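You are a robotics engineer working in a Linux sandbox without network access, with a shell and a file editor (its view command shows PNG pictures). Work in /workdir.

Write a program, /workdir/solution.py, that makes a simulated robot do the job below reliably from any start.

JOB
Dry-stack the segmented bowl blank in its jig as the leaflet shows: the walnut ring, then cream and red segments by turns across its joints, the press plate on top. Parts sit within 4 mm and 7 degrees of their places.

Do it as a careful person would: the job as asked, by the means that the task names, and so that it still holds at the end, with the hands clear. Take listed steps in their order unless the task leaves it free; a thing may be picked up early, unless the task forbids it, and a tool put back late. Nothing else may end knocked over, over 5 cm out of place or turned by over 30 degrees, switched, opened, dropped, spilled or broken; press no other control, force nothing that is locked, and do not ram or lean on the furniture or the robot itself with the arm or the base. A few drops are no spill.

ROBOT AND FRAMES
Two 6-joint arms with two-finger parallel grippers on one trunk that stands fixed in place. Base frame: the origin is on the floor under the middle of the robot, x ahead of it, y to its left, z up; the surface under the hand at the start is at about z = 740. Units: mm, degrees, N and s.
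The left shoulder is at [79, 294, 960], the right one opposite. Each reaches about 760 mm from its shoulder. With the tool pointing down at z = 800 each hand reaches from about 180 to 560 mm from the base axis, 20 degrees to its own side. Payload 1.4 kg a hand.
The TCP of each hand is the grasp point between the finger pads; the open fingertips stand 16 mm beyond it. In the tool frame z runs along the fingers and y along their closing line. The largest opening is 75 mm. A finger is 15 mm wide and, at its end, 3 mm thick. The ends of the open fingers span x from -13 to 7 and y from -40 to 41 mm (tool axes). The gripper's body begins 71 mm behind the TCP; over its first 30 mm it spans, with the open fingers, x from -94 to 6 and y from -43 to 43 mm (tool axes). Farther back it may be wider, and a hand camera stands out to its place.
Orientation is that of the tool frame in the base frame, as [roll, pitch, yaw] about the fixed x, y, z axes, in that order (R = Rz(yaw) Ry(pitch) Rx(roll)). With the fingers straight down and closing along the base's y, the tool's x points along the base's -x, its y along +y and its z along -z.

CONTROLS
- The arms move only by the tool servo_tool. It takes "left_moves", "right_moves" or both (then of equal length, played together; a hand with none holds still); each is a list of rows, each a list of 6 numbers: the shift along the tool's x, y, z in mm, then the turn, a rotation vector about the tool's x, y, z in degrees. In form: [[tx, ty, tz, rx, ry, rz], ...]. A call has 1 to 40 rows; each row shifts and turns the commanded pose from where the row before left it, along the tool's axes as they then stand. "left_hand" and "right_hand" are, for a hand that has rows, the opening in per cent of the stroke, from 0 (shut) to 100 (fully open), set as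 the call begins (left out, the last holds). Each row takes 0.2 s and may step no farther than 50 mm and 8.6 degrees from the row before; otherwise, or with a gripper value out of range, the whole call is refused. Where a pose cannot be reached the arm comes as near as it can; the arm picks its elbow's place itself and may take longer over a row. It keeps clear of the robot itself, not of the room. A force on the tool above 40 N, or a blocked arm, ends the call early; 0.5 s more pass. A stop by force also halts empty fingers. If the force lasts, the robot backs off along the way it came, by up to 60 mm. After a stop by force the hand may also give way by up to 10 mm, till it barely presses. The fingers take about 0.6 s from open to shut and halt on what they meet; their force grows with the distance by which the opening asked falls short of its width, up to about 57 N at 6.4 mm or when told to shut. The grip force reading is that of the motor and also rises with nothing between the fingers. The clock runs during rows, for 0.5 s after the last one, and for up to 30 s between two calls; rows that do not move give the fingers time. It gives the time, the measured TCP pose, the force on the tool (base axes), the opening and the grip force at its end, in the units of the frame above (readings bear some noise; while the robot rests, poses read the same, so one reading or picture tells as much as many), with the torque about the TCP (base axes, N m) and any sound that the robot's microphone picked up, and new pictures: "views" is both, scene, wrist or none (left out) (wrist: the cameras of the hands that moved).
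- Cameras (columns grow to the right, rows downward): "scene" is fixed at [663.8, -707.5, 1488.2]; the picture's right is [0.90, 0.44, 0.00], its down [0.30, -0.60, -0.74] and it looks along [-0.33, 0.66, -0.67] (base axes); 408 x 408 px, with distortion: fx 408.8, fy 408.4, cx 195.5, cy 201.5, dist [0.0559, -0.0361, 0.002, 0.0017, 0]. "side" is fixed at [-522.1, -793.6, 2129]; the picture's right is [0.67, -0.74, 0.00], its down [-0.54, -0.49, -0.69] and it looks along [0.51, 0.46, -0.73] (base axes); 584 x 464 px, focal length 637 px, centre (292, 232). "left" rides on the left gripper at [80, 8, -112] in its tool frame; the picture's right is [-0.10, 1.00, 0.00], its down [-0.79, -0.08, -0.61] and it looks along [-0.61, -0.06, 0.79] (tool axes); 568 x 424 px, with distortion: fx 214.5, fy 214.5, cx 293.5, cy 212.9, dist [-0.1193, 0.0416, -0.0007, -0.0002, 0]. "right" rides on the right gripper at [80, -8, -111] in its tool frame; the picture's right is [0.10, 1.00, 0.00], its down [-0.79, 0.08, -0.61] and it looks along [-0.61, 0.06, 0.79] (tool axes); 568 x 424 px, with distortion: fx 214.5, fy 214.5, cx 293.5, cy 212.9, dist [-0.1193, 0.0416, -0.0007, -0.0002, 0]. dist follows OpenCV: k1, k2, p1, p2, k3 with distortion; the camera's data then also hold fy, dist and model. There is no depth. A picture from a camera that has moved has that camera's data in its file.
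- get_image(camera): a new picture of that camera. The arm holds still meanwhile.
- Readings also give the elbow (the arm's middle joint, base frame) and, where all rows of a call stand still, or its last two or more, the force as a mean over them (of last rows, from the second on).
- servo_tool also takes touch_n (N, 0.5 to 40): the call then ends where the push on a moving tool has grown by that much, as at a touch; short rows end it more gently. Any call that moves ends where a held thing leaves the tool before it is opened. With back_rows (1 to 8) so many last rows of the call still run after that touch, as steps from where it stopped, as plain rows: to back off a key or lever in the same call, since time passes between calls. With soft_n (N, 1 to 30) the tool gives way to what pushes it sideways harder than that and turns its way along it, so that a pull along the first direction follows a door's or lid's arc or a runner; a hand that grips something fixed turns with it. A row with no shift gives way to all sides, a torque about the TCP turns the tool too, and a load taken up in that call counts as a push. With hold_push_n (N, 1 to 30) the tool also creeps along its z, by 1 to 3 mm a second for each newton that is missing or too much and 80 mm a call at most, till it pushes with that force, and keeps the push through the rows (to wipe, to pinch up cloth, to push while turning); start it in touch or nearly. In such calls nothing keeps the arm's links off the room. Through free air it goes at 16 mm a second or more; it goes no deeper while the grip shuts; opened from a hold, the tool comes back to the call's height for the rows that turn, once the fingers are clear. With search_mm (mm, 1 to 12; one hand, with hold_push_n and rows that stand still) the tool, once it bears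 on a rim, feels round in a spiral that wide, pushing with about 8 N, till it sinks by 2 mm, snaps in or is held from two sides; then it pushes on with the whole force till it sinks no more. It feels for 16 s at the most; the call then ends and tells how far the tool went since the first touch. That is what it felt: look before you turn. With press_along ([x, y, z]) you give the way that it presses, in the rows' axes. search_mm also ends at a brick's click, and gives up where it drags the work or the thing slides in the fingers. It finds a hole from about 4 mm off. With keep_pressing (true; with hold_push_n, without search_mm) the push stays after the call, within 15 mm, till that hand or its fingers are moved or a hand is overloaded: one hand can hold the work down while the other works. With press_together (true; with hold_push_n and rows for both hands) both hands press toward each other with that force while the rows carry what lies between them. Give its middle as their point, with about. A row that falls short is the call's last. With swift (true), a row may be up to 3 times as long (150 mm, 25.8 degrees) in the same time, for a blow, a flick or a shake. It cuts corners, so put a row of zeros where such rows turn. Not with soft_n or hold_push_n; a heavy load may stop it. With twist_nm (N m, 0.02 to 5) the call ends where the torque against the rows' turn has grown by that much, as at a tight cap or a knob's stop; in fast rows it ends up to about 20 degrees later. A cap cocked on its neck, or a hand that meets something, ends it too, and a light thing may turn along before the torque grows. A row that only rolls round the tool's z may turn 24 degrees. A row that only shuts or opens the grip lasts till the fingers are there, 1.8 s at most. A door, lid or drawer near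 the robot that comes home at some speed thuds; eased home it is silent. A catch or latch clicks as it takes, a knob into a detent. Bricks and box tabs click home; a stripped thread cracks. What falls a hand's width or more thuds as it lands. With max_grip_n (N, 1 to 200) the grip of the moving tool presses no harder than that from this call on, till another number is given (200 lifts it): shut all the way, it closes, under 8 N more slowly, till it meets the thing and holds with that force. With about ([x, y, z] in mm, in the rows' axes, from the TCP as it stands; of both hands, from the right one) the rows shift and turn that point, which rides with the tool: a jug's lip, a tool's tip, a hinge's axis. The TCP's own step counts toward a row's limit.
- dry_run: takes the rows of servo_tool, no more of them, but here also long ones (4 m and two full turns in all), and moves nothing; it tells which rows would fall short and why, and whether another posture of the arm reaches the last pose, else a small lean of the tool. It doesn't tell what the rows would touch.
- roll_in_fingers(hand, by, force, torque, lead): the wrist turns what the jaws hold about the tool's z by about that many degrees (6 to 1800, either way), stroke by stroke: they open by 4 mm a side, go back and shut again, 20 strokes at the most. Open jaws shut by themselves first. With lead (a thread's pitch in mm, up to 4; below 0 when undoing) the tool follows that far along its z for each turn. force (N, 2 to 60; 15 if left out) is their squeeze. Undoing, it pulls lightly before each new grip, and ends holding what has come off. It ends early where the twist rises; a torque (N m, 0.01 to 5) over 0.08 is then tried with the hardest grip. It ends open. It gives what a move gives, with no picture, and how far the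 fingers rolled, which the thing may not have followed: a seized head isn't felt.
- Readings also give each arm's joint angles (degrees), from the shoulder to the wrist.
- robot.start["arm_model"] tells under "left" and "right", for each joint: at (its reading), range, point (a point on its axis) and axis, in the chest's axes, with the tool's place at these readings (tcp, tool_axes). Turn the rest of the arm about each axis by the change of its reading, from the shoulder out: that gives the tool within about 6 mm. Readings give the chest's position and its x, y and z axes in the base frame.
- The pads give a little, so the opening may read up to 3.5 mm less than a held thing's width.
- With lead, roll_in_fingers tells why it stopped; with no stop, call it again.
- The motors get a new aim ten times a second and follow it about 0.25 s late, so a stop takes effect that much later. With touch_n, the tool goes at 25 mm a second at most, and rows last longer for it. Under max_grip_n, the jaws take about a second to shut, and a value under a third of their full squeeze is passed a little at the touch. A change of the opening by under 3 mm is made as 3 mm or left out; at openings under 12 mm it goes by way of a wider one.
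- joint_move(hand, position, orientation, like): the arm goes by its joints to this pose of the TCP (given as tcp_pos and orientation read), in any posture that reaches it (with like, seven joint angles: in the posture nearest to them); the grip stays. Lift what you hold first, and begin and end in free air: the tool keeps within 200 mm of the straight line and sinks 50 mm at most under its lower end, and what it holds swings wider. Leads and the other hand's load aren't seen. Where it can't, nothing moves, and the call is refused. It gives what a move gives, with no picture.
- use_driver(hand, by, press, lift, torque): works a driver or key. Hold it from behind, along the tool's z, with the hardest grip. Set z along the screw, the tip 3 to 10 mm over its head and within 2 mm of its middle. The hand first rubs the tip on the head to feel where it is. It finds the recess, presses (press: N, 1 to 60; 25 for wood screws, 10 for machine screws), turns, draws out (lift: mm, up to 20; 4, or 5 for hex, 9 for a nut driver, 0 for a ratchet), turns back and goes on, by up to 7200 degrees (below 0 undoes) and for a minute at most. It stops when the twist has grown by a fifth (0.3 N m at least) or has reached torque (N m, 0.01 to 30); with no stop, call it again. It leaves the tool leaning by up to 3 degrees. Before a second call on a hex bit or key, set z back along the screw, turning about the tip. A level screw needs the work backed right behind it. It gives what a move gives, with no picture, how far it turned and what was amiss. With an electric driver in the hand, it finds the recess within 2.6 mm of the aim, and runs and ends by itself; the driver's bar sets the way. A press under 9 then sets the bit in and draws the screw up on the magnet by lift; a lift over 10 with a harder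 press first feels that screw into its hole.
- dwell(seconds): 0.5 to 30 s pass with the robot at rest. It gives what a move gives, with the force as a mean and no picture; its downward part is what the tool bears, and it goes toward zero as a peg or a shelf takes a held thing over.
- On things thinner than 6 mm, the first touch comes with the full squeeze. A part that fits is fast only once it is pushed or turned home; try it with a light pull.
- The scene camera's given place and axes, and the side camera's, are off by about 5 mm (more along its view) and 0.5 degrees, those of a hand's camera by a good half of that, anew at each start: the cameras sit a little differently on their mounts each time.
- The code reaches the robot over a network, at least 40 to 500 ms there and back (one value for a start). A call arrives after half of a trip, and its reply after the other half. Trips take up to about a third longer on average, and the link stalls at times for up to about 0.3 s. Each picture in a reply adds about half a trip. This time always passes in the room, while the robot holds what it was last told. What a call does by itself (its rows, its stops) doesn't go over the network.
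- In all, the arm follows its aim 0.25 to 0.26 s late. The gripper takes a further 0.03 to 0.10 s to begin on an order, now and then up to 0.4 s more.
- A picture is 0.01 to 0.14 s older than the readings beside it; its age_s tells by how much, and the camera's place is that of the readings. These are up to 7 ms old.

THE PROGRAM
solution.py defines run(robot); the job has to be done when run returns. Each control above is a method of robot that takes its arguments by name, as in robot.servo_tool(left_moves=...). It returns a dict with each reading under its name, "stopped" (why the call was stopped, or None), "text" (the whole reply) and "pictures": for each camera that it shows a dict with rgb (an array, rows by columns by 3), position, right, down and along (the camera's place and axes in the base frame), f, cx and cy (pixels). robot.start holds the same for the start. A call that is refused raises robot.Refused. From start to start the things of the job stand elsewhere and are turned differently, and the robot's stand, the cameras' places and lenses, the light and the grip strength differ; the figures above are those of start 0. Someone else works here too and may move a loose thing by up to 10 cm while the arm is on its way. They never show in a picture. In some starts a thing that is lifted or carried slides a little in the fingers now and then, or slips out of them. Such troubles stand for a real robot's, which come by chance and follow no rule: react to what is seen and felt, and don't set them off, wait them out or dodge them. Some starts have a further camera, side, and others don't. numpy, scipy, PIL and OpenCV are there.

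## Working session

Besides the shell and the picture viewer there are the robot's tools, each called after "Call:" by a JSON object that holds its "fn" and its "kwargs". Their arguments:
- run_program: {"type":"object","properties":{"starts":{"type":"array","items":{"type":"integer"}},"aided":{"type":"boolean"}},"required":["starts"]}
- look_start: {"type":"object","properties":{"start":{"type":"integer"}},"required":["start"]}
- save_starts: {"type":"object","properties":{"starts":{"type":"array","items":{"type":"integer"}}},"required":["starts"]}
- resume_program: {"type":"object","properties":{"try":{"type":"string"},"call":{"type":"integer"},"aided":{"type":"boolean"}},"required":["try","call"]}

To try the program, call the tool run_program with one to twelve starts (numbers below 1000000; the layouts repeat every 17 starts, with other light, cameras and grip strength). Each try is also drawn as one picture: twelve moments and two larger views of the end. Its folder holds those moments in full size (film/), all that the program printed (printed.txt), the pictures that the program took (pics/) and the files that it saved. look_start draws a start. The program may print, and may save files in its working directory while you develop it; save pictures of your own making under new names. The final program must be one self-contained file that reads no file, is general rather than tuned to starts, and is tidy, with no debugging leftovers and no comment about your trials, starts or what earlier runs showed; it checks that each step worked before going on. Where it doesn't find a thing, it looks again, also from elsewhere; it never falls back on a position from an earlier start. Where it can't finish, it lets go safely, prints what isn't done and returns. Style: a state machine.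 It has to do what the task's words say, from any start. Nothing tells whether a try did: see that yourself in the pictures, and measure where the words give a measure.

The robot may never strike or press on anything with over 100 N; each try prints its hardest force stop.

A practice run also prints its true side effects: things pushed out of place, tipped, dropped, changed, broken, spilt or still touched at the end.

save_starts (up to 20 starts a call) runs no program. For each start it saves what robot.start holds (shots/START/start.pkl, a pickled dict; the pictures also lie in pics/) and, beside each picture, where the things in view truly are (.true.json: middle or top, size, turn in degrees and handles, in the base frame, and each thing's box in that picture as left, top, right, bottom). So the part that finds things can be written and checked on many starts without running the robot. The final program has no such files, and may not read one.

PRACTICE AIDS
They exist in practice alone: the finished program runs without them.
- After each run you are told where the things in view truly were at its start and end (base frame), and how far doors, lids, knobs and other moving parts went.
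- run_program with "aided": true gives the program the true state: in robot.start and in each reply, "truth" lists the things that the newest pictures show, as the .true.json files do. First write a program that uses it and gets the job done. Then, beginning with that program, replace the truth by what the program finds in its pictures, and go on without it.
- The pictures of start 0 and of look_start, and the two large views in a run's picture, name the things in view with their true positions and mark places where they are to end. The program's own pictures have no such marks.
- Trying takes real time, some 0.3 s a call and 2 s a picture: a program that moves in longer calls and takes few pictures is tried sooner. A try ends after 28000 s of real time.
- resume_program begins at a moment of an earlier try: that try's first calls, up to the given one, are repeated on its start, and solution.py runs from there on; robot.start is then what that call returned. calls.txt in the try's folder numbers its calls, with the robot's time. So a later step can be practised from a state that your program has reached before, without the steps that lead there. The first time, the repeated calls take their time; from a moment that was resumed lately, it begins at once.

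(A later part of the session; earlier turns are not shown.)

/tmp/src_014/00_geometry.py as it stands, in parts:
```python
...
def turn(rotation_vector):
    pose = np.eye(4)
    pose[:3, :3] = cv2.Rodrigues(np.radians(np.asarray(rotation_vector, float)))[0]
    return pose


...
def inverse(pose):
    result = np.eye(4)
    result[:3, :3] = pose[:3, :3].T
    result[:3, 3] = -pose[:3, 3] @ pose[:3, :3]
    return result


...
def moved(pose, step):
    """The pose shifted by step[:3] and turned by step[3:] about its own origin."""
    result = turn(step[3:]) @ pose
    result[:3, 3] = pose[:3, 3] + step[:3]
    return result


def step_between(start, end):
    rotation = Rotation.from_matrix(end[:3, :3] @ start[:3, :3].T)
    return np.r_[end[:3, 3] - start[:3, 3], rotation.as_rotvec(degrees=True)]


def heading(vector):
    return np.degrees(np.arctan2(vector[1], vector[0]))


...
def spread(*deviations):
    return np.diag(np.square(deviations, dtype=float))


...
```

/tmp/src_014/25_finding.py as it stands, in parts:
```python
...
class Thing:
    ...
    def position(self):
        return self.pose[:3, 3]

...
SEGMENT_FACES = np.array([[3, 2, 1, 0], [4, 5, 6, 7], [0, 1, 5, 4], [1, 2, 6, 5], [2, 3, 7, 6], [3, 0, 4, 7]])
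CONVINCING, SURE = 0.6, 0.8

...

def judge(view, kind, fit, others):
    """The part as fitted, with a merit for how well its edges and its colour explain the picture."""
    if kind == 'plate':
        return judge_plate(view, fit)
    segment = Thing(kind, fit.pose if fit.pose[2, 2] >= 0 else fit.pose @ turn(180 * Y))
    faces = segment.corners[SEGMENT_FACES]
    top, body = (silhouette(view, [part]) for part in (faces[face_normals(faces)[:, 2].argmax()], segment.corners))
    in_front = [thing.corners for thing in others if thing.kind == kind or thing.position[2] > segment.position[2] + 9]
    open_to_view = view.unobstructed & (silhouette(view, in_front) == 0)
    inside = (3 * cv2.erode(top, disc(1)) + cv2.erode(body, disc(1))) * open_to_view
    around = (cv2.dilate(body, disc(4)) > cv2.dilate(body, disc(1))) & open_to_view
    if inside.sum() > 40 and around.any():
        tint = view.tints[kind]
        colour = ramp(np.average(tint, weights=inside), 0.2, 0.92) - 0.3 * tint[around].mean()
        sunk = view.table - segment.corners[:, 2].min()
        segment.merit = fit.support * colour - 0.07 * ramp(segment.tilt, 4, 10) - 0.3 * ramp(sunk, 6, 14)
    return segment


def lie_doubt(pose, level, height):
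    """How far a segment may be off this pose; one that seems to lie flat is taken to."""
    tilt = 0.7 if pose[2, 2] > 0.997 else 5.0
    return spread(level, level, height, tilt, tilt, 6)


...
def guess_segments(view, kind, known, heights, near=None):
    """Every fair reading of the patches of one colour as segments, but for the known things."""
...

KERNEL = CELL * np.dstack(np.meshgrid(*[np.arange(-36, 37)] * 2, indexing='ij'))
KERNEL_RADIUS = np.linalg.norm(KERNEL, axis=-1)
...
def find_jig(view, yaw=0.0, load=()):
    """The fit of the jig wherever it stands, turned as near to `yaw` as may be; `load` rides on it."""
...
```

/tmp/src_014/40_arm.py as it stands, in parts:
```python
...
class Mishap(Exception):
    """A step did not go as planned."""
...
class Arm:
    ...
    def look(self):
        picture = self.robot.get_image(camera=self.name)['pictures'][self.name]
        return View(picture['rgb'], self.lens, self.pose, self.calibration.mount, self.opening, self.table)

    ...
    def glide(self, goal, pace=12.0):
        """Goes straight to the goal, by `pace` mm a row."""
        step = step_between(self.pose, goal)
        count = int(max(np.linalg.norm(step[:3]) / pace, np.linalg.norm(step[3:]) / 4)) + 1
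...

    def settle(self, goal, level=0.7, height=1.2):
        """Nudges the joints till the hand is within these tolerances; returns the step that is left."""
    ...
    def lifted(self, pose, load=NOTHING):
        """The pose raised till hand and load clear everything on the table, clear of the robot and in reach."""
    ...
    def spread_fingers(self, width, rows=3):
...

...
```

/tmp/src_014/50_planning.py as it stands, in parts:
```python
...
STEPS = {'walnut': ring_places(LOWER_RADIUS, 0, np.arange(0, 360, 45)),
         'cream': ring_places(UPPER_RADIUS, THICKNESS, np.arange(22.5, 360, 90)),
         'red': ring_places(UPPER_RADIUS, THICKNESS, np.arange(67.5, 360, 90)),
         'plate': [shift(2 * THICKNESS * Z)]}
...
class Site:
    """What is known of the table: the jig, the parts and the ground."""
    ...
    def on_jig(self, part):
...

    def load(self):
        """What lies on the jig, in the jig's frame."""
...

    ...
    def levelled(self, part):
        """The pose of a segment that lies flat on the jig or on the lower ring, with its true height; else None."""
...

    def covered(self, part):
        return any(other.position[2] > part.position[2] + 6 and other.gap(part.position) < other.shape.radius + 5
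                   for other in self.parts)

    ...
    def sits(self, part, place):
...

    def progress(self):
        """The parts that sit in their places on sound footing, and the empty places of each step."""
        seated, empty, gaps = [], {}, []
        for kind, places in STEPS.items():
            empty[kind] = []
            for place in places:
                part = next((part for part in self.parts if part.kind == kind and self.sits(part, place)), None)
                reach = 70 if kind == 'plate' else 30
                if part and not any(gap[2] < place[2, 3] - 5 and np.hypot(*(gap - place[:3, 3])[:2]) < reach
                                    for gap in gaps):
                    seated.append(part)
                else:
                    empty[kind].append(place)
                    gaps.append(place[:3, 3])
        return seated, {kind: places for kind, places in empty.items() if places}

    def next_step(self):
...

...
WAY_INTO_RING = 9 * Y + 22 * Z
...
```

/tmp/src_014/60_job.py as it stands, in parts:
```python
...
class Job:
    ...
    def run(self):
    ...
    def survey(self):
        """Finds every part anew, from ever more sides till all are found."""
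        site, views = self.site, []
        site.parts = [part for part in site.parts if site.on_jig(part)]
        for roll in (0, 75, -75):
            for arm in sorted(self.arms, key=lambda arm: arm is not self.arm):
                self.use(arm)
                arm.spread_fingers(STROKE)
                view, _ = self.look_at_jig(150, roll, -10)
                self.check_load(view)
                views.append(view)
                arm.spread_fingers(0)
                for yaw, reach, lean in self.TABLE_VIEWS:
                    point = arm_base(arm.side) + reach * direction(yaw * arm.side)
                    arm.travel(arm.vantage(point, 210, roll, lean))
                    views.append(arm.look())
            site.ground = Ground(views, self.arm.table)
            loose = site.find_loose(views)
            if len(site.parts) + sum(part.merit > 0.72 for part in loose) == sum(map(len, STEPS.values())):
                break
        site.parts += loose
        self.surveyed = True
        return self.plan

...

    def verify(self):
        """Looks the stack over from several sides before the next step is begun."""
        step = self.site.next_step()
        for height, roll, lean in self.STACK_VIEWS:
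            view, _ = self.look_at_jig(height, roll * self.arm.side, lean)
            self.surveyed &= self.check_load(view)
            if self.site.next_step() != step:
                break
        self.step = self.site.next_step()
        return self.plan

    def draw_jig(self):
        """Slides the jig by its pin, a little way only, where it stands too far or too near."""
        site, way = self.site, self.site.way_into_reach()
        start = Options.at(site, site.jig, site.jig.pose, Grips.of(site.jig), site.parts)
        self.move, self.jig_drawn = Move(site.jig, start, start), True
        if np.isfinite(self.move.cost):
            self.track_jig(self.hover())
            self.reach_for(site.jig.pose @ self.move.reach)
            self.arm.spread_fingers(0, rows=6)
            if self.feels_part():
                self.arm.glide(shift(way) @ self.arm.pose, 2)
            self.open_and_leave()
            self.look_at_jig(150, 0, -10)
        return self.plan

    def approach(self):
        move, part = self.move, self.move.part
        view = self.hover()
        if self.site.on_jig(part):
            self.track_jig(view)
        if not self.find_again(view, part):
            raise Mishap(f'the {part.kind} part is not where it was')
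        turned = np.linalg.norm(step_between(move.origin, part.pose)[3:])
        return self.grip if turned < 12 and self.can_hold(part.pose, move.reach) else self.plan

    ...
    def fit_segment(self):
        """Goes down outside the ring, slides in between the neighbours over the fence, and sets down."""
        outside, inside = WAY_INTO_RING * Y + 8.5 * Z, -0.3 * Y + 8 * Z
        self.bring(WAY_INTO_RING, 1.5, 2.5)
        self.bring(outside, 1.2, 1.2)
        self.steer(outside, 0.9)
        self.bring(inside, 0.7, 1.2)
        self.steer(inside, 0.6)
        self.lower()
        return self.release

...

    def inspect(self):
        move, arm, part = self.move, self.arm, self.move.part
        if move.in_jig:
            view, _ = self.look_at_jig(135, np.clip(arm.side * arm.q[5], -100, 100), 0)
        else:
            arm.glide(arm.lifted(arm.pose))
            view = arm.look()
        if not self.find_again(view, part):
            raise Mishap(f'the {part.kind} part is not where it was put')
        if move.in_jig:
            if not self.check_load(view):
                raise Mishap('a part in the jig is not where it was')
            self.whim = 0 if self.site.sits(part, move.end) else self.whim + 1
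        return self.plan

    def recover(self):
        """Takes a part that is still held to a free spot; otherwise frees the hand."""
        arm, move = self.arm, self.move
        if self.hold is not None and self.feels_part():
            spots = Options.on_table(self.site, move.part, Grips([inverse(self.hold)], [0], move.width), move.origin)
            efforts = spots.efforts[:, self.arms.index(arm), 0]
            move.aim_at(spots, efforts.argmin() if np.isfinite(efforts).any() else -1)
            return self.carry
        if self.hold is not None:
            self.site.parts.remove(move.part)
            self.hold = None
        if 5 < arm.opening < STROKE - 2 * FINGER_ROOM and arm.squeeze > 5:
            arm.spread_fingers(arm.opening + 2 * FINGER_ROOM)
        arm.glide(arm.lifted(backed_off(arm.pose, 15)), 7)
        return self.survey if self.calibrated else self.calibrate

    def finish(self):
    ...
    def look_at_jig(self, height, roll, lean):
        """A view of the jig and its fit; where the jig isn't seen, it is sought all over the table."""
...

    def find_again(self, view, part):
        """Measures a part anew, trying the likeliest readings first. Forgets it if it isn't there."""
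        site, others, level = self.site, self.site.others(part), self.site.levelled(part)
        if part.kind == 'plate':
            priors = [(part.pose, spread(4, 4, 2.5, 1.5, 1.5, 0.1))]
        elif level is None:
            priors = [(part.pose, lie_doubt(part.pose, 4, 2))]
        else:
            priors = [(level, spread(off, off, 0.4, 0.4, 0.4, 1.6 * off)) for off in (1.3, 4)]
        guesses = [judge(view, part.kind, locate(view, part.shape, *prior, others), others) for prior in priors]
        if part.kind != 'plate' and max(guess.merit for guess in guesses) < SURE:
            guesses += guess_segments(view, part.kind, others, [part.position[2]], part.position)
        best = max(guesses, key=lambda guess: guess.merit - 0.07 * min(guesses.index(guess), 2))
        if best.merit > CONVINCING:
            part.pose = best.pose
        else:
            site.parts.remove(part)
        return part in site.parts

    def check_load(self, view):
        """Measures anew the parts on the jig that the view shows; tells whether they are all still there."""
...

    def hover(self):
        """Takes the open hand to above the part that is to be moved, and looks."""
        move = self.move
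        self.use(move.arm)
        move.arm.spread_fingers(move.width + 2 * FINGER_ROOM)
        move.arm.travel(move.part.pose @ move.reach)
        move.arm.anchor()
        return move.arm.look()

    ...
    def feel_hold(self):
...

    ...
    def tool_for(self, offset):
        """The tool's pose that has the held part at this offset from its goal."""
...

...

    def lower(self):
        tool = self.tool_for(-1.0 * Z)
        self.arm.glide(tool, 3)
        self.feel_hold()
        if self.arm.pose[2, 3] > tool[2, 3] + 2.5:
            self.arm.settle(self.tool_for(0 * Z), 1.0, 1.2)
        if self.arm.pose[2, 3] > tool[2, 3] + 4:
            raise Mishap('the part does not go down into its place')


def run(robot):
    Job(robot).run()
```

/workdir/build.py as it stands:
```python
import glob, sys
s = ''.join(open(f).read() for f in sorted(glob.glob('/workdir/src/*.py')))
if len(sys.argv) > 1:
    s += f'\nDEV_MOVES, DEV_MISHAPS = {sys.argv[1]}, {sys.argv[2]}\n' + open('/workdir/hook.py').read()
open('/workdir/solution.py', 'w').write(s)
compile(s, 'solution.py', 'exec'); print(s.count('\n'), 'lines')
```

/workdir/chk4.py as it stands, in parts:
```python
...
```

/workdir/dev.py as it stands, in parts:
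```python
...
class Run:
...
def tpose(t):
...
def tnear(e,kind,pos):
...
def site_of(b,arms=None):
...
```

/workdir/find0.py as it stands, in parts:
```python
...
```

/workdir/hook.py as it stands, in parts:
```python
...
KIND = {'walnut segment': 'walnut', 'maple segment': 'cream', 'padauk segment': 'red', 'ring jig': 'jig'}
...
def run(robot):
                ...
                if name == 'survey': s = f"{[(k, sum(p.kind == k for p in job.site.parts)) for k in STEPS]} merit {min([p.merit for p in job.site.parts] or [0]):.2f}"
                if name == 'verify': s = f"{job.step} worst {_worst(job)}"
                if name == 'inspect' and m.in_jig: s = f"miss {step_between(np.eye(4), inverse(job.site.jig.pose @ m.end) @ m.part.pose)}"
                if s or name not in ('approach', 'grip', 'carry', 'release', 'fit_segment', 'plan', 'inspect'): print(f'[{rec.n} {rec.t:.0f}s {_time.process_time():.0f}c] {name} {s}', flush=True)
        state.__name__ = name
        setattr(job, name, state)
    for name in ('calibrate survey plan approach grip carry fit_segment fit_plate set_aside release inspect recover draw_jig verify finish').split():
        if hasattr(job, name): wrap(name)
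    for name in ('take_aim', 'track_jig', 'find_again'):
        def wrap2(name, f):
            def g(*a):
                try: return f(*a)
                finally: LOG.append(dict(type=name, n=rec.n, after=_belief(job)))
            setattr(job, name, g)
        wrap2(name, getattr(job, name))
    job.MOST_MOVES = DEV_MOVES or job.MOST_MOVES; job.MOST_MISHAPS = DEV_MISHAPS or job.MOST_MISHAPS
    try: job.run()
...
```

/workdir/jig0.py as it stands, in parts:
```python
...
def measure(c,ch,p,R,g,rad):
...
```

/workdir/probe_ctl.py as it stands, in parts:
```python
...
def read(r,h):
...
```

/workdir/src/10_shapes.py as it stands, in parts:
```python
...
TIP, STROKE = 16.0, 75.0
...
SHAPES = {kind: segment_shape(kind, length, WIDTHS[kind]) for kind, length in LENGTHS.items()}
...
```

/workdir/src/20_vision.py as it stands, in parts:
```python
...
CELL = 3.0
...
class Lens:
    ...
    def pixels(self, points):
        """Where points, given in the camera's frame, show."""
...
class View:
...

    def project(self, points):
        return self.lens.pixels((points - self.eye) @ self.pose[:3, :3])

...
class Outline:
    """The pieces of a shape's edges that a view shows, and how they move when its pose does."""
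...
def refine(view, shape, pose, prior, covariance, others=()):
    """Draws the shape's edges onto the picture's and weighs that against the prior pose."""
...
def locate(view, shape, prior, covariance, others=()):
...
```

```bash
cd /workdir; python - <<'EOF'
p='src/20_vision.py'; s=open(p).read()
s=s.replace("""    def project(self, points):
        return self.lens.pixels((points - self.eye)""","""    def correct(self, change):
        \"\"\"Takes the camera to have been elsewhere by this much.\"\"\"
        self.tool, self.pose = change @ self.tool, change @ self.pose
        self.eye, self.rays = self.pose[:3, 3], self.rays @ change[:3, :3].T

    def project(self, points):
        return self.lens.pixels((points - self.eye)""")
open(p,'w').write(s)

p='src/25_finding.py'; s=open(p).read()
s=s.replace("""    segment = Thing(kind, fit.pose if fit.pose[2, 2] >= 0 else fit.pose @ turn(180 * Y))
""","""    segment = Thing(kind, top_up(fit.pose))
""")
s=s.replace("""def judge(view, kind, fit, others):""","""def top_up(pose):
    \"\"\"A segment is the same either way up.\"\"\"
    return pose if pose[2, 2] >= 0 else pose @ turn(180 * Y)


def judge(view, kind, fit, others):""")
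s=s.replace("""KERNEL = CELL *""","""def confirm(views, kind, pose, doubt, others, handicap=0.0):
    \"\"\"The part drawn onto the nearest edges of these views; its merit is their mean.\"\"\"
    fits = [refine(view, SHAPES[kind], pose, pose, doubt, others) for view in views]
    merits = np.array([judge(view, kind, fit, others).merit for view, fit in zip(views, fits)])
    step = np.average([step_between(pose, fit.pose) for fit in fits], 0, merits ** 4 + 1e-6)
    return Thing(kind, top_up(moved(pose, step)), merits.mean() - handicap)


def best_of(guesses):
    return max(guesses, key=lambda guess: guess.merit)


KERNEL = CELL *""")
open(p,'w').write(s)

p='src/50_planning.py'; s=open(p).read()
s=s.replace("""    def covered(self, part):
""","""    def measure(self, views, part, anyhow=True):
        \"\"\"The best reading of a known part: first where it should be, then near there, then lying anyhow.\"\"\"
        kind, others, level = part.kind, self.others(part), self.levelled(part)
        if kind == 'plate':
            pose, doubts, enough = part.pose, [spread(4, 4, 2.5, 1.5, 1.5, 0.1)], -1
        elif level is None:
            pose, doubts, enough = part.pose, [lie_doubt(part.pose, 4, 2)], SURE
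        else:
            pose, doubts, enough = level, [spread(off, off, 0.4, 0.4, 0.4, 1.6 * off) for off in (1.3, 4)], FAIR
        guesses = [confirm(views, kind, pose, doubts[0], others)]
        if guesses[0].merit < SURE or level is None:
            guesses += [confirm(views, kind, locate(view, part.shape, pose, doubt, others).pose, doubts[0], others,
                                0.05 * (rank + (level is not None))) for view in views for rank, doubt in enumerate(doubts)]
        if anyhow and best_of(guesses).merit < enough:
            seeds = [seed for view in views for seed in guess_segments(view, kind, others, [pose[2, 3]], part.position)]
            guesses += [confirm(views, kind, seed.pose, lie_doubt(seed.pose, 2, 2), others, 0.1) for seed in seeds]
        return best_of(guesses)

    def find_again(self, views, part):
        \"\"\"Measures a part anew, and forgets it if it isn't there.\"\"\"
        found = self.measure(views, part)
        if found.merit > DOUBTFUL:
            part.pose = found.pose
        else:
            self.parts.remove(part)
        return part in self.parts

    def shows(self, view, part):
        \"\"\"Whether the view shows enough of a part on the jig to judge it by.\"\"\"
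        return (self.on_jig(part) and not self.covered(part) and view.shows(view.project(part.corners)).mean() > 0.8
                and Outline(view, part.shape, part.pose, self.others(part)).count > 11)

    def covered(self, part):
""")
open(p,'w').write(s)
p='src/25_finding.py'; s=open(p).read()
s=s.replace("CONVINCING, SURE = 0.6, 0.8","DOUBTFUL, CONVINCING, FAIR, SURE = 0.53, 0.6, 0.68, 0.8")
open(p,'w').write(s)

p='src/60_job.py'; s=open(p).read()
a=s.index("    def find_again(self, view, part):"); b=s.index("    def hover(self):")
s=s[:a]+s[b:]
s=s.replace("""                view, _ = self.look_at_jig(150, roll, -10)
                self.check_load(view)
                views.append(view)
""","""                views.append(self.look_at_jig(150, roll, -10)[0])
""")
a=s.index("    def verify(self):"); b=s.index("    def draw_jig(self):")
s=s[:a]+'''    def verify(self):
        """Looks the stack over from several sides."""
        site = self.site
        self.arm.spread_fingers(STROKE)
        sights = [self.look_at_jig(height, roll * self.arm.side, lean) for height, roll, lean in self.STACK_VIEWS]
        for view, fit in sights:
            view.correct(site.jig.pose @ inverse(fit.pose))
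        for part in sorted(site.parts, key=lambda part: -part.position[2]):
            views = [view for view, _ in sights if site.shows(view, part)]
            if views and not site.find_again(views, part):
                print(f'verify: a {part.kind} part is not where it was')
                self.surveyed = False
        self.step = site.next_step()
        return self.plan

'''+s[b:]
s=s.replace("if not self.find_again(view, part):\n            raise Mishap(f'the {part.kind} part is not where it was')","if not self.site.find_again([view], part):\n            raise Mishap(f'the {part.kind} part is not where it was')")
a=s.index("    def inspect(self):"); b=s.index("    def recover(self):")
s=s[:a]+'''    def inspect(self):
        """Checks that the part lies where it was put and that the others in the jig still do."""
        site, arm, part = self.site, self.arm, self.move.part
        if not self.move.in_jig:
            arm.glide(arm.lifted(arm.pose))
            if not site.find_again([arm.look()], part):
                raise Mishap(f'the {part.kind} part is not where it was put')
            return self.plan
        view, _ = self.look_at_jig(135, np.clip(arm.side * arm.q[5], -100, 100), 0)
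        readings = {shown: site.measure([view], shown, anyhow=False) for shown in site.parts if site.shows(view, shown)}
        if part not in readings or not all(found.merit > FAIR and site.in_a_place(found) for found in readings.values()):
            self.whim += 1
            return self.verify
        for shown, found in readings.items():
            shown.pose = found.pose
        self.whim = 0
        return self.plan

'''+s[b:]
s=s.replace("""        return self.survey if self.calibrated else self.calibrate
""","""        return self.verify if self.calibrated else self.calibrate
""")
s=s.replace("""        outside, inside = WAY_INTO_RING * Y + 8.5 * Z, -0.3 * Y + 8 * Z
""","""        height = 8.0 if self.move.part.kind == 'walnut' else 4.5
        outside, inside = WAY_INTO_RING * Y + (height + 0.5) * Z, -0.2 * Y + height * Z
""")
a=s.index("    def lower(self):"); b=s.index("def run(robot):")
s=s[:a]+'''    def lower(self):
        self.arm.glide(self.tool_for(-Z), 3)
        self.feel_hold()
        miss = step_between(self.arm.pose, self.tool_for(0 * Z))
        if miss[2] < -1.5 or np.hypot(*miss[:2]) > 1.2:
            miss = self.arm.settle(self.tool_for(0 * Z), 1.0, 1.3)
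        if miss[2] < -3:
            raise Mishap('the part does not go down into its place')


'''+s[b:]
open(p,'w').write(s)

p='src/50_planning.py'; s=open(p).read()
s=s.replace("""    def progress(self):
""","""    def in_a_place(self, part):
        return any(self.sits(part, place) for place in STEPS[part.kind])

    def progress(self):
""")
open(p,'w').write(s)
p='hook.py'; s=open(p).read()
s=s.replace("for name in ('take_aim', 'track_jig', 'find_again'):","for name in ('take_aim', 'track_jig', 'look_at_jig'):")
s=s.replace("""                if name == 'inspect' and m.in_jig: s = f"miss {step_between(np.eye(4), inverse(job.site.jig.pose @ m.end) @ m.part.pose)}\"""","""                if name == 'inspect' and m.in_jig: s = f"miss {step_between(np.eye(4), inverse(job.site.jig.pose @ m.end) @ m.part.pose)[[0,1,2,5]]}\"""")
open(p,'w').write(s)
EOF
cat > chk6.py <<'EOF'
from dev import *
# replays the multi-view verify on logged verify views, from near-truth priors (noise sd), and single-view inspects
rng=np.random.default_rng(0); sd=float(sys.argv[1])
def truth_site(e,jigpose):
    S=Site(None); S.jig=Thing('jig',jigpose); J=tnear(e,'jig',S.jig.position); Jt=tpose(J); Jt=Jt@turn(45*round(step_between(Jt,jigpose)[5]/45)*Z)
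    for t in e['truth']:
        if KIND[t['name']]!='jig' and np.hypot(*(t['centre'][:2]-Jt[:2,3]))<70:
            rel=inverse(Jt)@tpose(t); rel[2,3]=9 if rel[2,3]<18 else 27
            if t['tilt']>170: rel=rel@turn(180*Z)
            S.parts.append(Thing(KIND[t['name']],jigpose@rel))
    return S
for name in sys.argv[2:]:
    R=Run(name); V=[e for e in R.views if e['state'] in('inspect','verify') and e['truth'] and tnear(e,'jig',e['tool'][:3,3]) and np.hypot(*(e['tool'][:2,3]-e['before']['jig'][:2,3]))<60]
    doubts=0
    for e in V:
        v=R.view(e); b=site_of(e['before']); f=find_jig(v,heading(b.jig.pose[:3,0]),b.load()); S=truth_site(e,f.pose); T=[p.pose for p in S.parts]
        for p in S.parts: p.pose=moved(p.pose,np.r_[rng.normal(0,sd,2),0,0,0,rng.normal(0,sd)])
        F=[(S.measure([v],p,False),t) for p,t in zip(S.parts,T) if S.shows(v,p)]
        bad=[(round(f.merit,2),step_between(np.eye(4),inverse(t)@f.pose)[[0,1,5]].round(1)) for f,t in F if f.merit<=FAIR or not S.in_a_place(f)]
        if bad: doubts+=1; print(' ',e['n'],e['state'],*bad)
    print(name,doubts,'of',len(V))
EOF
python chk6.py 0.5 014_start0 014_start12 > /tmp/a.txt & python chk6.py 0.5 014_start15 014_start1 > /tmp/b.txt; wait; cat /tmp/a.txt /tmp/b.txt | cut -c1-150
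```

```text
  341 inspect (np.float64(0.61), array([-0.1,  0.3,  1.1]))
  671 inspect (np.float64(0.73), array([0.3, 0.4, 0.8]))
  698 inspect (np.float64(0.88), array([0.2, 0.5, 0.5]))
014_start0 3 of 25
  177 inspect (np.float64(0.92), array([-0.1,  0.1,  0.1]))
  558 inspect (np.float64(0.66), array([-0.4, -0.2,  2.9]))
  654 inspect (np.float64(0.53), array([-0. ,  0.1,  0.6]))
014_start12 3 of 20
  329 inspect (np.float64(0.68), array([ 0.2, -0.3,  2. ]))
  701 inspect (np.float64(0.63), array([-0.6,  0.2,  2.2]))
014_start15 2 of 20
  479 verify (np.float64(0.62), array([ 0.7,  0.2, -0. ]))
014_start1 1 of 24
```

```bash
cd /workdir; ls runs | grep 008; (python find0.py 1 2 4 7 9 > /tmp/a.txt 2>&1 &  python find0.py 10 11 12 13 14 > /tmp/b.txt 2>&1; wait); cat /tmp/a.txt /tmp/b.txt | cut -c1-170
```

```text
008_start1
008_start10
008_start11
008_start13
008_start14
008_start4
008_start7
008_start9
1: walnut 9 (8s) m>0.63
     walnut m0.63 [209. 280. 765.] [ -1. -28.  13.] yaw14 tilt0/90
 cream 4 (8s) m>0.90 red 4 (5s) m>0.99
     red m0.99 [ 472. -264.  757.] [ 44. -82.  -1.] yaw28 tilt1/0
 [-0.34  0.01 -1.9  -0.2   0.72] [1.03 0.89 0.89 0.7  0.44]
Traceback (most recent call last):
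  File "/workdir/find0.py", line 4, in <module>
    D,cal,lens,table=load_cal(f'008_start{st}')
                     ~~~~~~~~^^^^^^^^^^^^^^^^^^
  File "/workdir/dev.py", line 47, in load_cal
    L=[l for l in pickle.load(open(f'runs/{run}/log.pkl','rb')) if l[4]['pictures']]
                              ~~~~^^^^^^^^^^^^^^^^^^^^^^^^^^^^
FileNotFoundError: [Errno 2] No such file or directory: 'runs/008_start2/log.pkl'
10: walnut 8 (9s) m>0.88 cream 4 (9s) m>0.90 red 4 (6s) m>0.89
     red m0.98 [ 539. -370.  755.] [98. 42.  6.] yaw-176 tilt1/0
 [ 0.7  -0.48 -0.81 -0.07  0.89] [1.68 1.3  1.28 0.52 0.35]
11: walnut 8 (9s) m>0.89
     walnut m0.89 [336. 597. 753.] [ 4.  4. -3.] yaw-1 tilt27/28
 cream 4 (6s) m>0.78 red 4 (3s) m>0.93
     red m0.99 [ 511. -138.  754.] [49. 60. -4.] yaw36 tilt0/0
 [ 0.24  0.25 -1.73 -0.53  0.58] [2.3  1.72 0.95 0.6  0.39]
Traceback (most recent call last):
  File "/workdir/find0.py", line 4, in <module>
    D,cal,lens,table=load_cal(f'008_start{st}')
                     ~~~~~~~~^^^^^^^^^^^^^^^^^^
  File "/workdir/dev.py", line 47, in load_cal
    L=[l for l in pickle.load(open(f'runs/{run}/log.pkl','rb')) if l[4]['pictures']]
                              ~~~~^^^^^^^^^^^^^^^^^^^^^^^^^^^^
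FileNotFoundError: [Errno 2] No such file or directory: 'runs/008_start12/log.pkl'
```

```bash
cd /workdir; python build.py 45 8; (python find0.py 4 7 9 > /tmp/a.txt 2>&1 &  python find0.py 13 14 > /tmp/b.txt 2>&1; wait); cat /tmp/a.txt /tmp/b.txt | grep -v '^     red m0.[89]' | cut -c1-170
```

```text
1953 lines
4: walnut 8 (8s) m>0.88 cream 4 (7s) m>0.87 red 4 (6s) m>0.93
     red m1.00 [ 441. -233.  757.] [ 29. -60.  -1.] yaw49 tilt0/0
 [-0.16  1.13 -0.3   0.25  0.54] [1.74 0.89 1.02 0.47 0.35]
7: walnut 9 (9s) m>0.71
     walnut m0.71 [312. 437. 775.] [-6.  1. 17.] yaw-1 tilt33/0
 cream 4 (10s) m>0.90 red 4 (6s) m>0.86
     red m1.00 [ 497. -254.  748.] [-14. -90. -10.] yaw-147 tilt0/0
 [-0.46  0.89 -1.75 -0.24  0.99] [1.69 1.08 0.79 1.23 0.71]
9: walnut 8 (7s) m>0.85
     walnut m1.00 [228. 450. 750.] [-2.  2. -8.] yaw0 tilt0/0

     walnut m0.97 [190. 366. 746.] [ -3.  -2. -12.] yaw1 tilt0/0
 cream 5 (7s) m>0.64
     cream m0.82 [ 199. -106.  762.] [1. 5. 4.] yaw0 tilt0/0

     cream m0.64 [188. 366. 743.] [-113.  419.  -15.] yaw-70 tilt0/0
 red 4 (5s) m>0.79

     red m0.79 [ 182. -211.  746.] [ -2. -13. -10.] yaw-1 tilt22/22
 [-0.04  0.64 -1.53  0.6   0.92] [1.41 1.28 1.4  0.89 0.49]
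13: walnut 8 (12s) m>0.87 cream 5 (11s) m>0.60
     cream m0.91 [ 582. -211.  760.] [-5. -5.  2.] yaw-0 tilt2/0

     cream m0.60 [323. 330. 763.] [-136.  536.    5.] yaw166 tilt87/0
 red 4 (6s) m>0.93
 [ 0.55 -1.23 -1.22 -0.67  1.68] [2.35 1.45 1.78 1.29 0.84]
14: walnut 8 (8s) m>0.90 cream 4 (11s) m>0.85 red 4 (5s) m>0.92

 [-0.24 -0.39 -0.5  -0.7   0.83] [2.07 1.06 0.47 0.52 0.53]
```

Call:
{"fn": "run_program", "kwargs": {"starts": [0,12,11], "aided": true}}

```text
start 0: the program ran to its end; ended at 2779 s after 1260 calls; force stops 0; side effects: none; picture: runs/015_start0/film.png
truly, at the start (base frame, mm): ring jig middle [455.0, 64.0, 779.0], turned -30.0 degrees; walnut segment middle [319.0, 264.0, 758.0], turned 85.0 degrees; walnut segment middle [331.0, 390.0, 758.0], turned -93.0 degrees; walnut segment middle [320.0, 512.0, 758.0], turned -50.0 degrees; walnut segment middle [394.0, 302.0, 758.0], turned -92.0 degrees; walnut segment middle [370.0, 385.0, 758.0], turned -89.0 degrees; walnut segment middle [383.0, 509.0, 758.0], turned 55.0 degrees; walnut segment middle [444.0, 302.0, 758.0], turned 85.0 degrees; walnut segment middle [517.0, 281.0, 758.0], turned -143.0 degrees; maple segment middle [315.0, -212.0, 758.0], turned 33.0 degrees; padauk segment middle [311.0, -303.0, 758.0], turned -121.0 degrees; maple segment middle [406.0, -183.0, 758.0], turned 166.0 degrees; padauk segment middle [391.0, -356.0, 749.0], turned -89.0 degrees; maple segment middle [473.0, -156.0, 758.0], turned -96.0 degrees; padauk segment middle [473.0, -260.0, 758.0], turned -89.0 degrees; maple segment middle [537.0, -156.0, 758.0], turned -95.0 degrees
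truly, at the end (base frame, mm): ring jig middle [455.0, 64.0, 779.0], turned -30.0 degrees; walnut segment middle [500.0, 76.0, 775.0], turned 105.0 degrees; walnut segment middle [410.0, 53.0, 775.0], turned -76.0 degrees; walnut segment middle [466.0, 20.0, 775.0], turned 14.0 degrees; walnut segment middle [415.0, 87.0, 775.0], turned -120.0 degrees; walnut segment middle [443.0, 108.0, 775.0], turned -164.0 degrees; walnut segment middle [494.0, 41.0, 775.0], turned 60.0 degrees; walnut segment middle [431.0, 25.0, 775.0], turned -31.0 degrees; walnut segment middle [479.0, 104.0, 775.0], turned 150.0 degrees; maple segment middle [487.0, 22.0, 793.0], turned 38.0 degrees; padauk segment middle [402.0, 71.0, 793.0], turned -98.0 degrees; maple segment middle [410.0, 31.0, 793.0], turned -53.0 degrees; padauk segment middle [509.0, 57.0, 793.0], turned 82.0 degrees; maple segment middle [498.0, 96.0, 793.0], turned 127.0 degrees; padauk segment middle [448.0, 10.0, 793.0], turned -8.0 degrees; maple segment middle [423.0, 106.0, 793.0], turned -142.0 degrees

start 12: the program ran to its end; ended at 1352 s after 695 calls; force stops 0; side effects: none; picture: runs/015_start12/film.png
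truly, at the start (base frame, mm): ring jig middle [315.0, 97.0, 779.0], turned 41.0 degrees; walnut segment middle [220.0, 329.0, 758.0], turned -95.0 degrees; walnut segment middle [234.0, 397.0, 758.0], turned -153.0 degrees; walnut segment middle [223.0, 478.0, 758.0], turned 40.0 degrees; walnut segment middle [280.0, 323.0, 758.0], turned -100.0 degrees; walnut segment middle [289.0, 412.0, 758.0], turned -93.0 degrees; walnut segment middle [298.0, 502.0, 758.0], turned -99.0 degrees; walnut segment middle [344.0, 316.0, 758.0], turned -92.0 degrees; walnut segment middle [414.0, 347.0, 758.0], turned -87.0 degrees; maple segment middle [232.0, -193.0, 758.0], turned 3.0 degrees; padauk segment middle [236.0, -273.0, 758.0], turned 163.0 degrees; maple segment middle [307.0, -110.0, 758.0], turned -82.0 degrees; padauk segment middle [311.0, -214.0, 758.0], turned -88.0 degrees; maple segment middle [371.0, -107.0, 758.0], turned -94.0 degrees; padauk segment middle [375.0, -211.0, 758.0], turned -87.0 degrees; maple segment middle [456.0, -91.0, 758.0], turned -114.0 degrees
truly, at the end (base frame, mm): ring jig middle [315.0, 97.0, 779.0], turned 41.0 degrees; walnut segment middle [318.0, 143.0, 775.0], turned 176.0 degrees; walnut segment middle [351.0, 126.0, 775.0], turned 131.0 degrees; walnut segment middle [280.0, 66.0, 775.0], turned -49.0 degrees; walnut segment middle [362.0, 93.0, 775.0], turned 86.0 degrees; walnut segment middle [346.0, 62.0, 775.0], turned 41.0 degrees; walnut segment middle [284.0, 132.0, 775.0], turned -139.0 degrees; walnut segment middle [313.0, 50.0, 775.0], turned -4.0 degrees; walnut segment middle [269.0, 99.0, 775.0], turned -94.0 degrees; maple segment middle [331.0, 45.0, 793.0], turned 18.0 degrees; padauk segment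 middle [339.0, 145.0, 793.0], turned 154.0 degrees; maple segment middle [297.0, 148.0, 793.0], turned -162.0 degrees; padauk segment middle [267.0, 120.0, 793.0], turned -117.0 degrees; maple segment middle [263.0, 80.0, 793.0], turned -72.0 degrees; padauk segment middle [291.0, 48.0, 793.0], turned -27.0 degrees; maple segment middle [366.0, 113.0, 793.0], turned 108.0 degrees

start 11: the program ran to its end; ended at 2035 s after 921 calls; force stops 0; side effects: none; picture: runs/015_start11/film.png
truly, at the start (base frame, mm): ring jig middle [408.0, 129.0, 779.0], turned 95.0 degrees; walnut segment middle [308.0, 330.0, 758.0], turned 85.0 degrees; walnut segment middle [331.0, 442.0, 758.0], turned -97.0 degrees; walnut segment middle [332.0, 593.0, 756.0], turned -49.0 degrees; walnut segment middle [387.0, 350.0, 758.0], turned -96.0 degrees; walnut segment middle [391.0, 440.0, 758.0], turned -89.0 degrees; walnut segment middle [395.0, 530.0, 758.0], turned -95.0 degrees; walnut segment middle [444.0, 357.0, 758.0], turned 39.0 degrees; walnut segment middle [517.0, 344.0, 758.0], turned -94.0 degrees; maple segment middle [330.0, -48.0, 758.0], turned -84.0 degrees; padauk segment middle [262.0, -105.0, 753.0], turned -78.0 degrees; maple segment middle [394.0, -47.0, 758.0], turned -83.0 degrees; padauk segment middle [394.0, -134.0, 758.0], turned -27.0 degrees; maple segment middle [458.0, -45.0, 758.0], turned -95.0 degrees; padauk segment middle [462.0, -198.0, 758.0], turned 165.0 degrees; maple segment middle [527.0, -69.0, 758.0], turned 152.0 degrees
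truly, at the end (base frame, mm): ring jig middle [408.0, 129.0, 779.0], turned 95.0 degrees; walnut segment middle [362.0, 125.0, 775.0], turned -84.0 degrees; walnut segment middle [438.0, 165.0, 775.0], turned 140.0 degrees; walnut segment middle [403.0, 175.0, 775.0], turned -173.0 degrees; walnut segment middle [412.0, 82.0, 775.0], turned 5.0 degrees; walnut segment middle [454.0, 132.0, 775.0], turned 95.0 degrees; walnut segment middle [444.0, 99.0, 775.0], turned 50.0 degrees; walnut segment middle [372.0, 158.0, 775.0], turned -130.0 degrees; walnut segment middle [379.0, 95.0, 775.0], turned -39.0 degrees; maple segment middle [433.0, 81.0, 793.0], turned 28.0 degrees; padauk segment middle [391.0, 78.0, 793.0], turned -18.0 degrees; maple segment middle [456.0, 155.0, 793.0], turned 117.0 degrees; padauk segment middle [460.0, 113.0, 793.0], turned 73.0 degrees; maple segment middle [361.0, 105.0, 793.0], turned -62.0 degrees; padauk segment middle [356.0, 145.0, 793.0], turned -107.0 degrees; maple segment middle [384.0, 177.0, 793.0], turned -153.0 degrees
```

```bash
cd /workdir; cat > pr.sh <<'EOF'
#!/bin/bash
# compact print of a run's log: pr.sh RUN [from-line [count]]
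grep -v '^ *$' runs/$1/printed.txt | grep -v '] recover\|] set_aside' | sed 's/  */ /g; s/ [0-9]*s [0-9]*c//; s/\[ /[/g' | cut -c1-110 | tail -n +${2:-1} | head -${3:-200}
EOF
chmod +x pr.sh; ./pr.sh 015_start12 19; python chk4.py 015_start0 015_start12 015_start11
```

```text
[290] inspect miss [0.6 -0.2 -0.1 -0.1]
[297] verify cream worst [1.1 0.2 0. 0.6]
[297] plan cream [231.7 -192.3 758.6] tilt 0 right cost 0.4 lean 0 -> jig [20.4 -49.2 27. ]
[328] inspect miss [-0.9 0.2 -0.5 0.1]
[335] verify cream worst [1.1 0.2 0.2 0.6]
[335] plan cream [371.8 -107.4 758.6] tilt 0 right cost 0.7 lean 10 -> jig [-49.2 -20.4 27. ]
[372] inspect miss [-0.4 -0.2 -0.1 0.2]
[379] verify cream worst [1.1 0.2 0.1 0.6]
[379] plan cream [307.8 -109.7 758.6] tilt 1 right cost 1.6 lean 10 -> jig [-20.4 49.2 27. ]
[409] inspect miss [-0.6 0.9 -0.2 0.6]
[409] plan cream [454. -91.3 758.6] tilt 1 left cost 2.8 lean 20 -> jig [49.2 20.4 27. ]
[448] inspect miss [-1.3 -0.4 -0.1 -0.2]
[457] verify red worst [1.6 0.2 0.1 0.6]
[457] plan red [311.5 -213.7 758.6] tilt 0 right cost 0.4 lean 10 -> jig [-49.2 20.4 27. ]
[485] inspect miss [-0.6 -0.5 -0.2 0.1]
[494] verify red worst [1.6 0.2 0.2 0.7]
[494] plan red [372.8 -210.2 758.6] tilt 1 right cost 0.5 lean 0 -> jig [-20.4 -49.2 27. ]
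[528] inspect miss [-1. 0.7 0.2 -0.8]
[528] plan red [395. -282.5 751.2] tilt 26 right cost 3.2 lean 10 -> jig [49.2 -20.4 27. ]
[561] inspect miss [2.3 0.3 0.1 0. ]
[561] plan red [235.2 -274.8 758.6] tilt 1 right cost 0.8 lean 0 -> spot [247. -104. 758.6]
[579] plan red [246.6 -103. 756.8] tilt 0 left cost 0.8 lean 0 -> jig [20.4 49.2 27. ]
[620] inspect miss [0.8 0.2 0.9 0. ]
[629] verify red worst [2.9 0.2 0.2 0.9]
[629] plan red [361.1 71.1 793.2] tilt 0 left cost 0.6 lean 0 -> jig [49.2 -20.4 27. ]
[654] inspect miss [-0.2 0.1 0.2 -0.1]
[663] verify plate worst [2.3 0.2 0.2 0.9]
[663] plan plate [407.7 447.7 749.6] tilt 0 left cost 0.2 lean 0 -> jig [0. 0. 36.]
[681] fit_plate 
[685] inspect miss [-0.3 0.2 -0.6 -0.1]
[694] verify None worst [2.3 1.2 0.2 0.9]
The blank is stacked and the press plate is on.
[695] finish 
015_start0 90:1.2/0/0/1 114:1.1/0/0/1 145:1.3/0/0/1 178:1.3/0/0/2 203:1.3/0/0/1 243:1.3/0/0/1 274:2.2/0/0/1 339:2.2/0/0/1 376:2.2/0/0/2 406:2.2/0/0/2 461:2.2/0/0/2 487:2.2/0/0/2 514:2.2/0/0/2 553:2.2/0/0/2 613:2.2/1/0/2 638:2.2/1/0/2 671:2.2/1/0/2 720:5.4/1/0/2 759:5.4/1/0/2 761:5.4/1/0/2 874:5.4/1/0/2 893:5.4/1/0/2 910:3.1/1/0/2 927:3.1/1/0/2 944:2.2/1/0/2 1032:2.2/1/0/2 1067:2.5/1/0/2 1097:2.5/1/0/2 1142:2.5/1/0/2 1180:2.2/1/0/2 1210:2.9/1/0/1 1246:2.9/1/0/1 1248:2.9/1/0/1
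015_start12 80:0.3/0/0/0 110:1.1/0/0/1 136:1.7/0/0/1 169:1.7/0/0/1 202:1.7/0/0/1 233:1.7/0/0/1 264:1.7/0/0/1 290:1.8/0/0/0 328:1.8/0/0/1 372:1.8/0/0/1 409:1.8/0/0/1 448:1.8/0/0/1 485:1.8/0/0/1 528:1.8/1/0/1 561:1.8/1/0/1 579:1.8/1/0/1 618:1.8/1/0/1 620:1.8/1/0/1 652:1.8/1/0/1 654:1.8/1/0/1 685:1.8/1/0/1
015_start11 77:1.3/0/0/1 107:2.6/0/0/1 132:2.6/0/0/1 159:2.6/0/0/1 183:2.6/0/0/1 213:2.6/0/0/1 239:2.6/0/0/1 268:1.3/0/0/2 299:1.8/1/0/2 326:1.8/1/0/2 384:1.8/1/0/2 428:2.4/1/0/2 468:2.4/1/0/2 500:2.4/1/0/2 541:3.4/1/0/2 581:3.4/1/0/2 608:3.4/1/0/2 654:2.3/1/0/2 694:2.3/1/0/2 731:2.6/1/0/2 754:3.8/1/0/2 788:3.8/1/0/2 790:3.8/1/0/2 817:3.5/1/0/2 848:2.3/1/0/2 881:2.3/1/0/2 883:2.3/1/0/2 911:1.6/1/0/2
```

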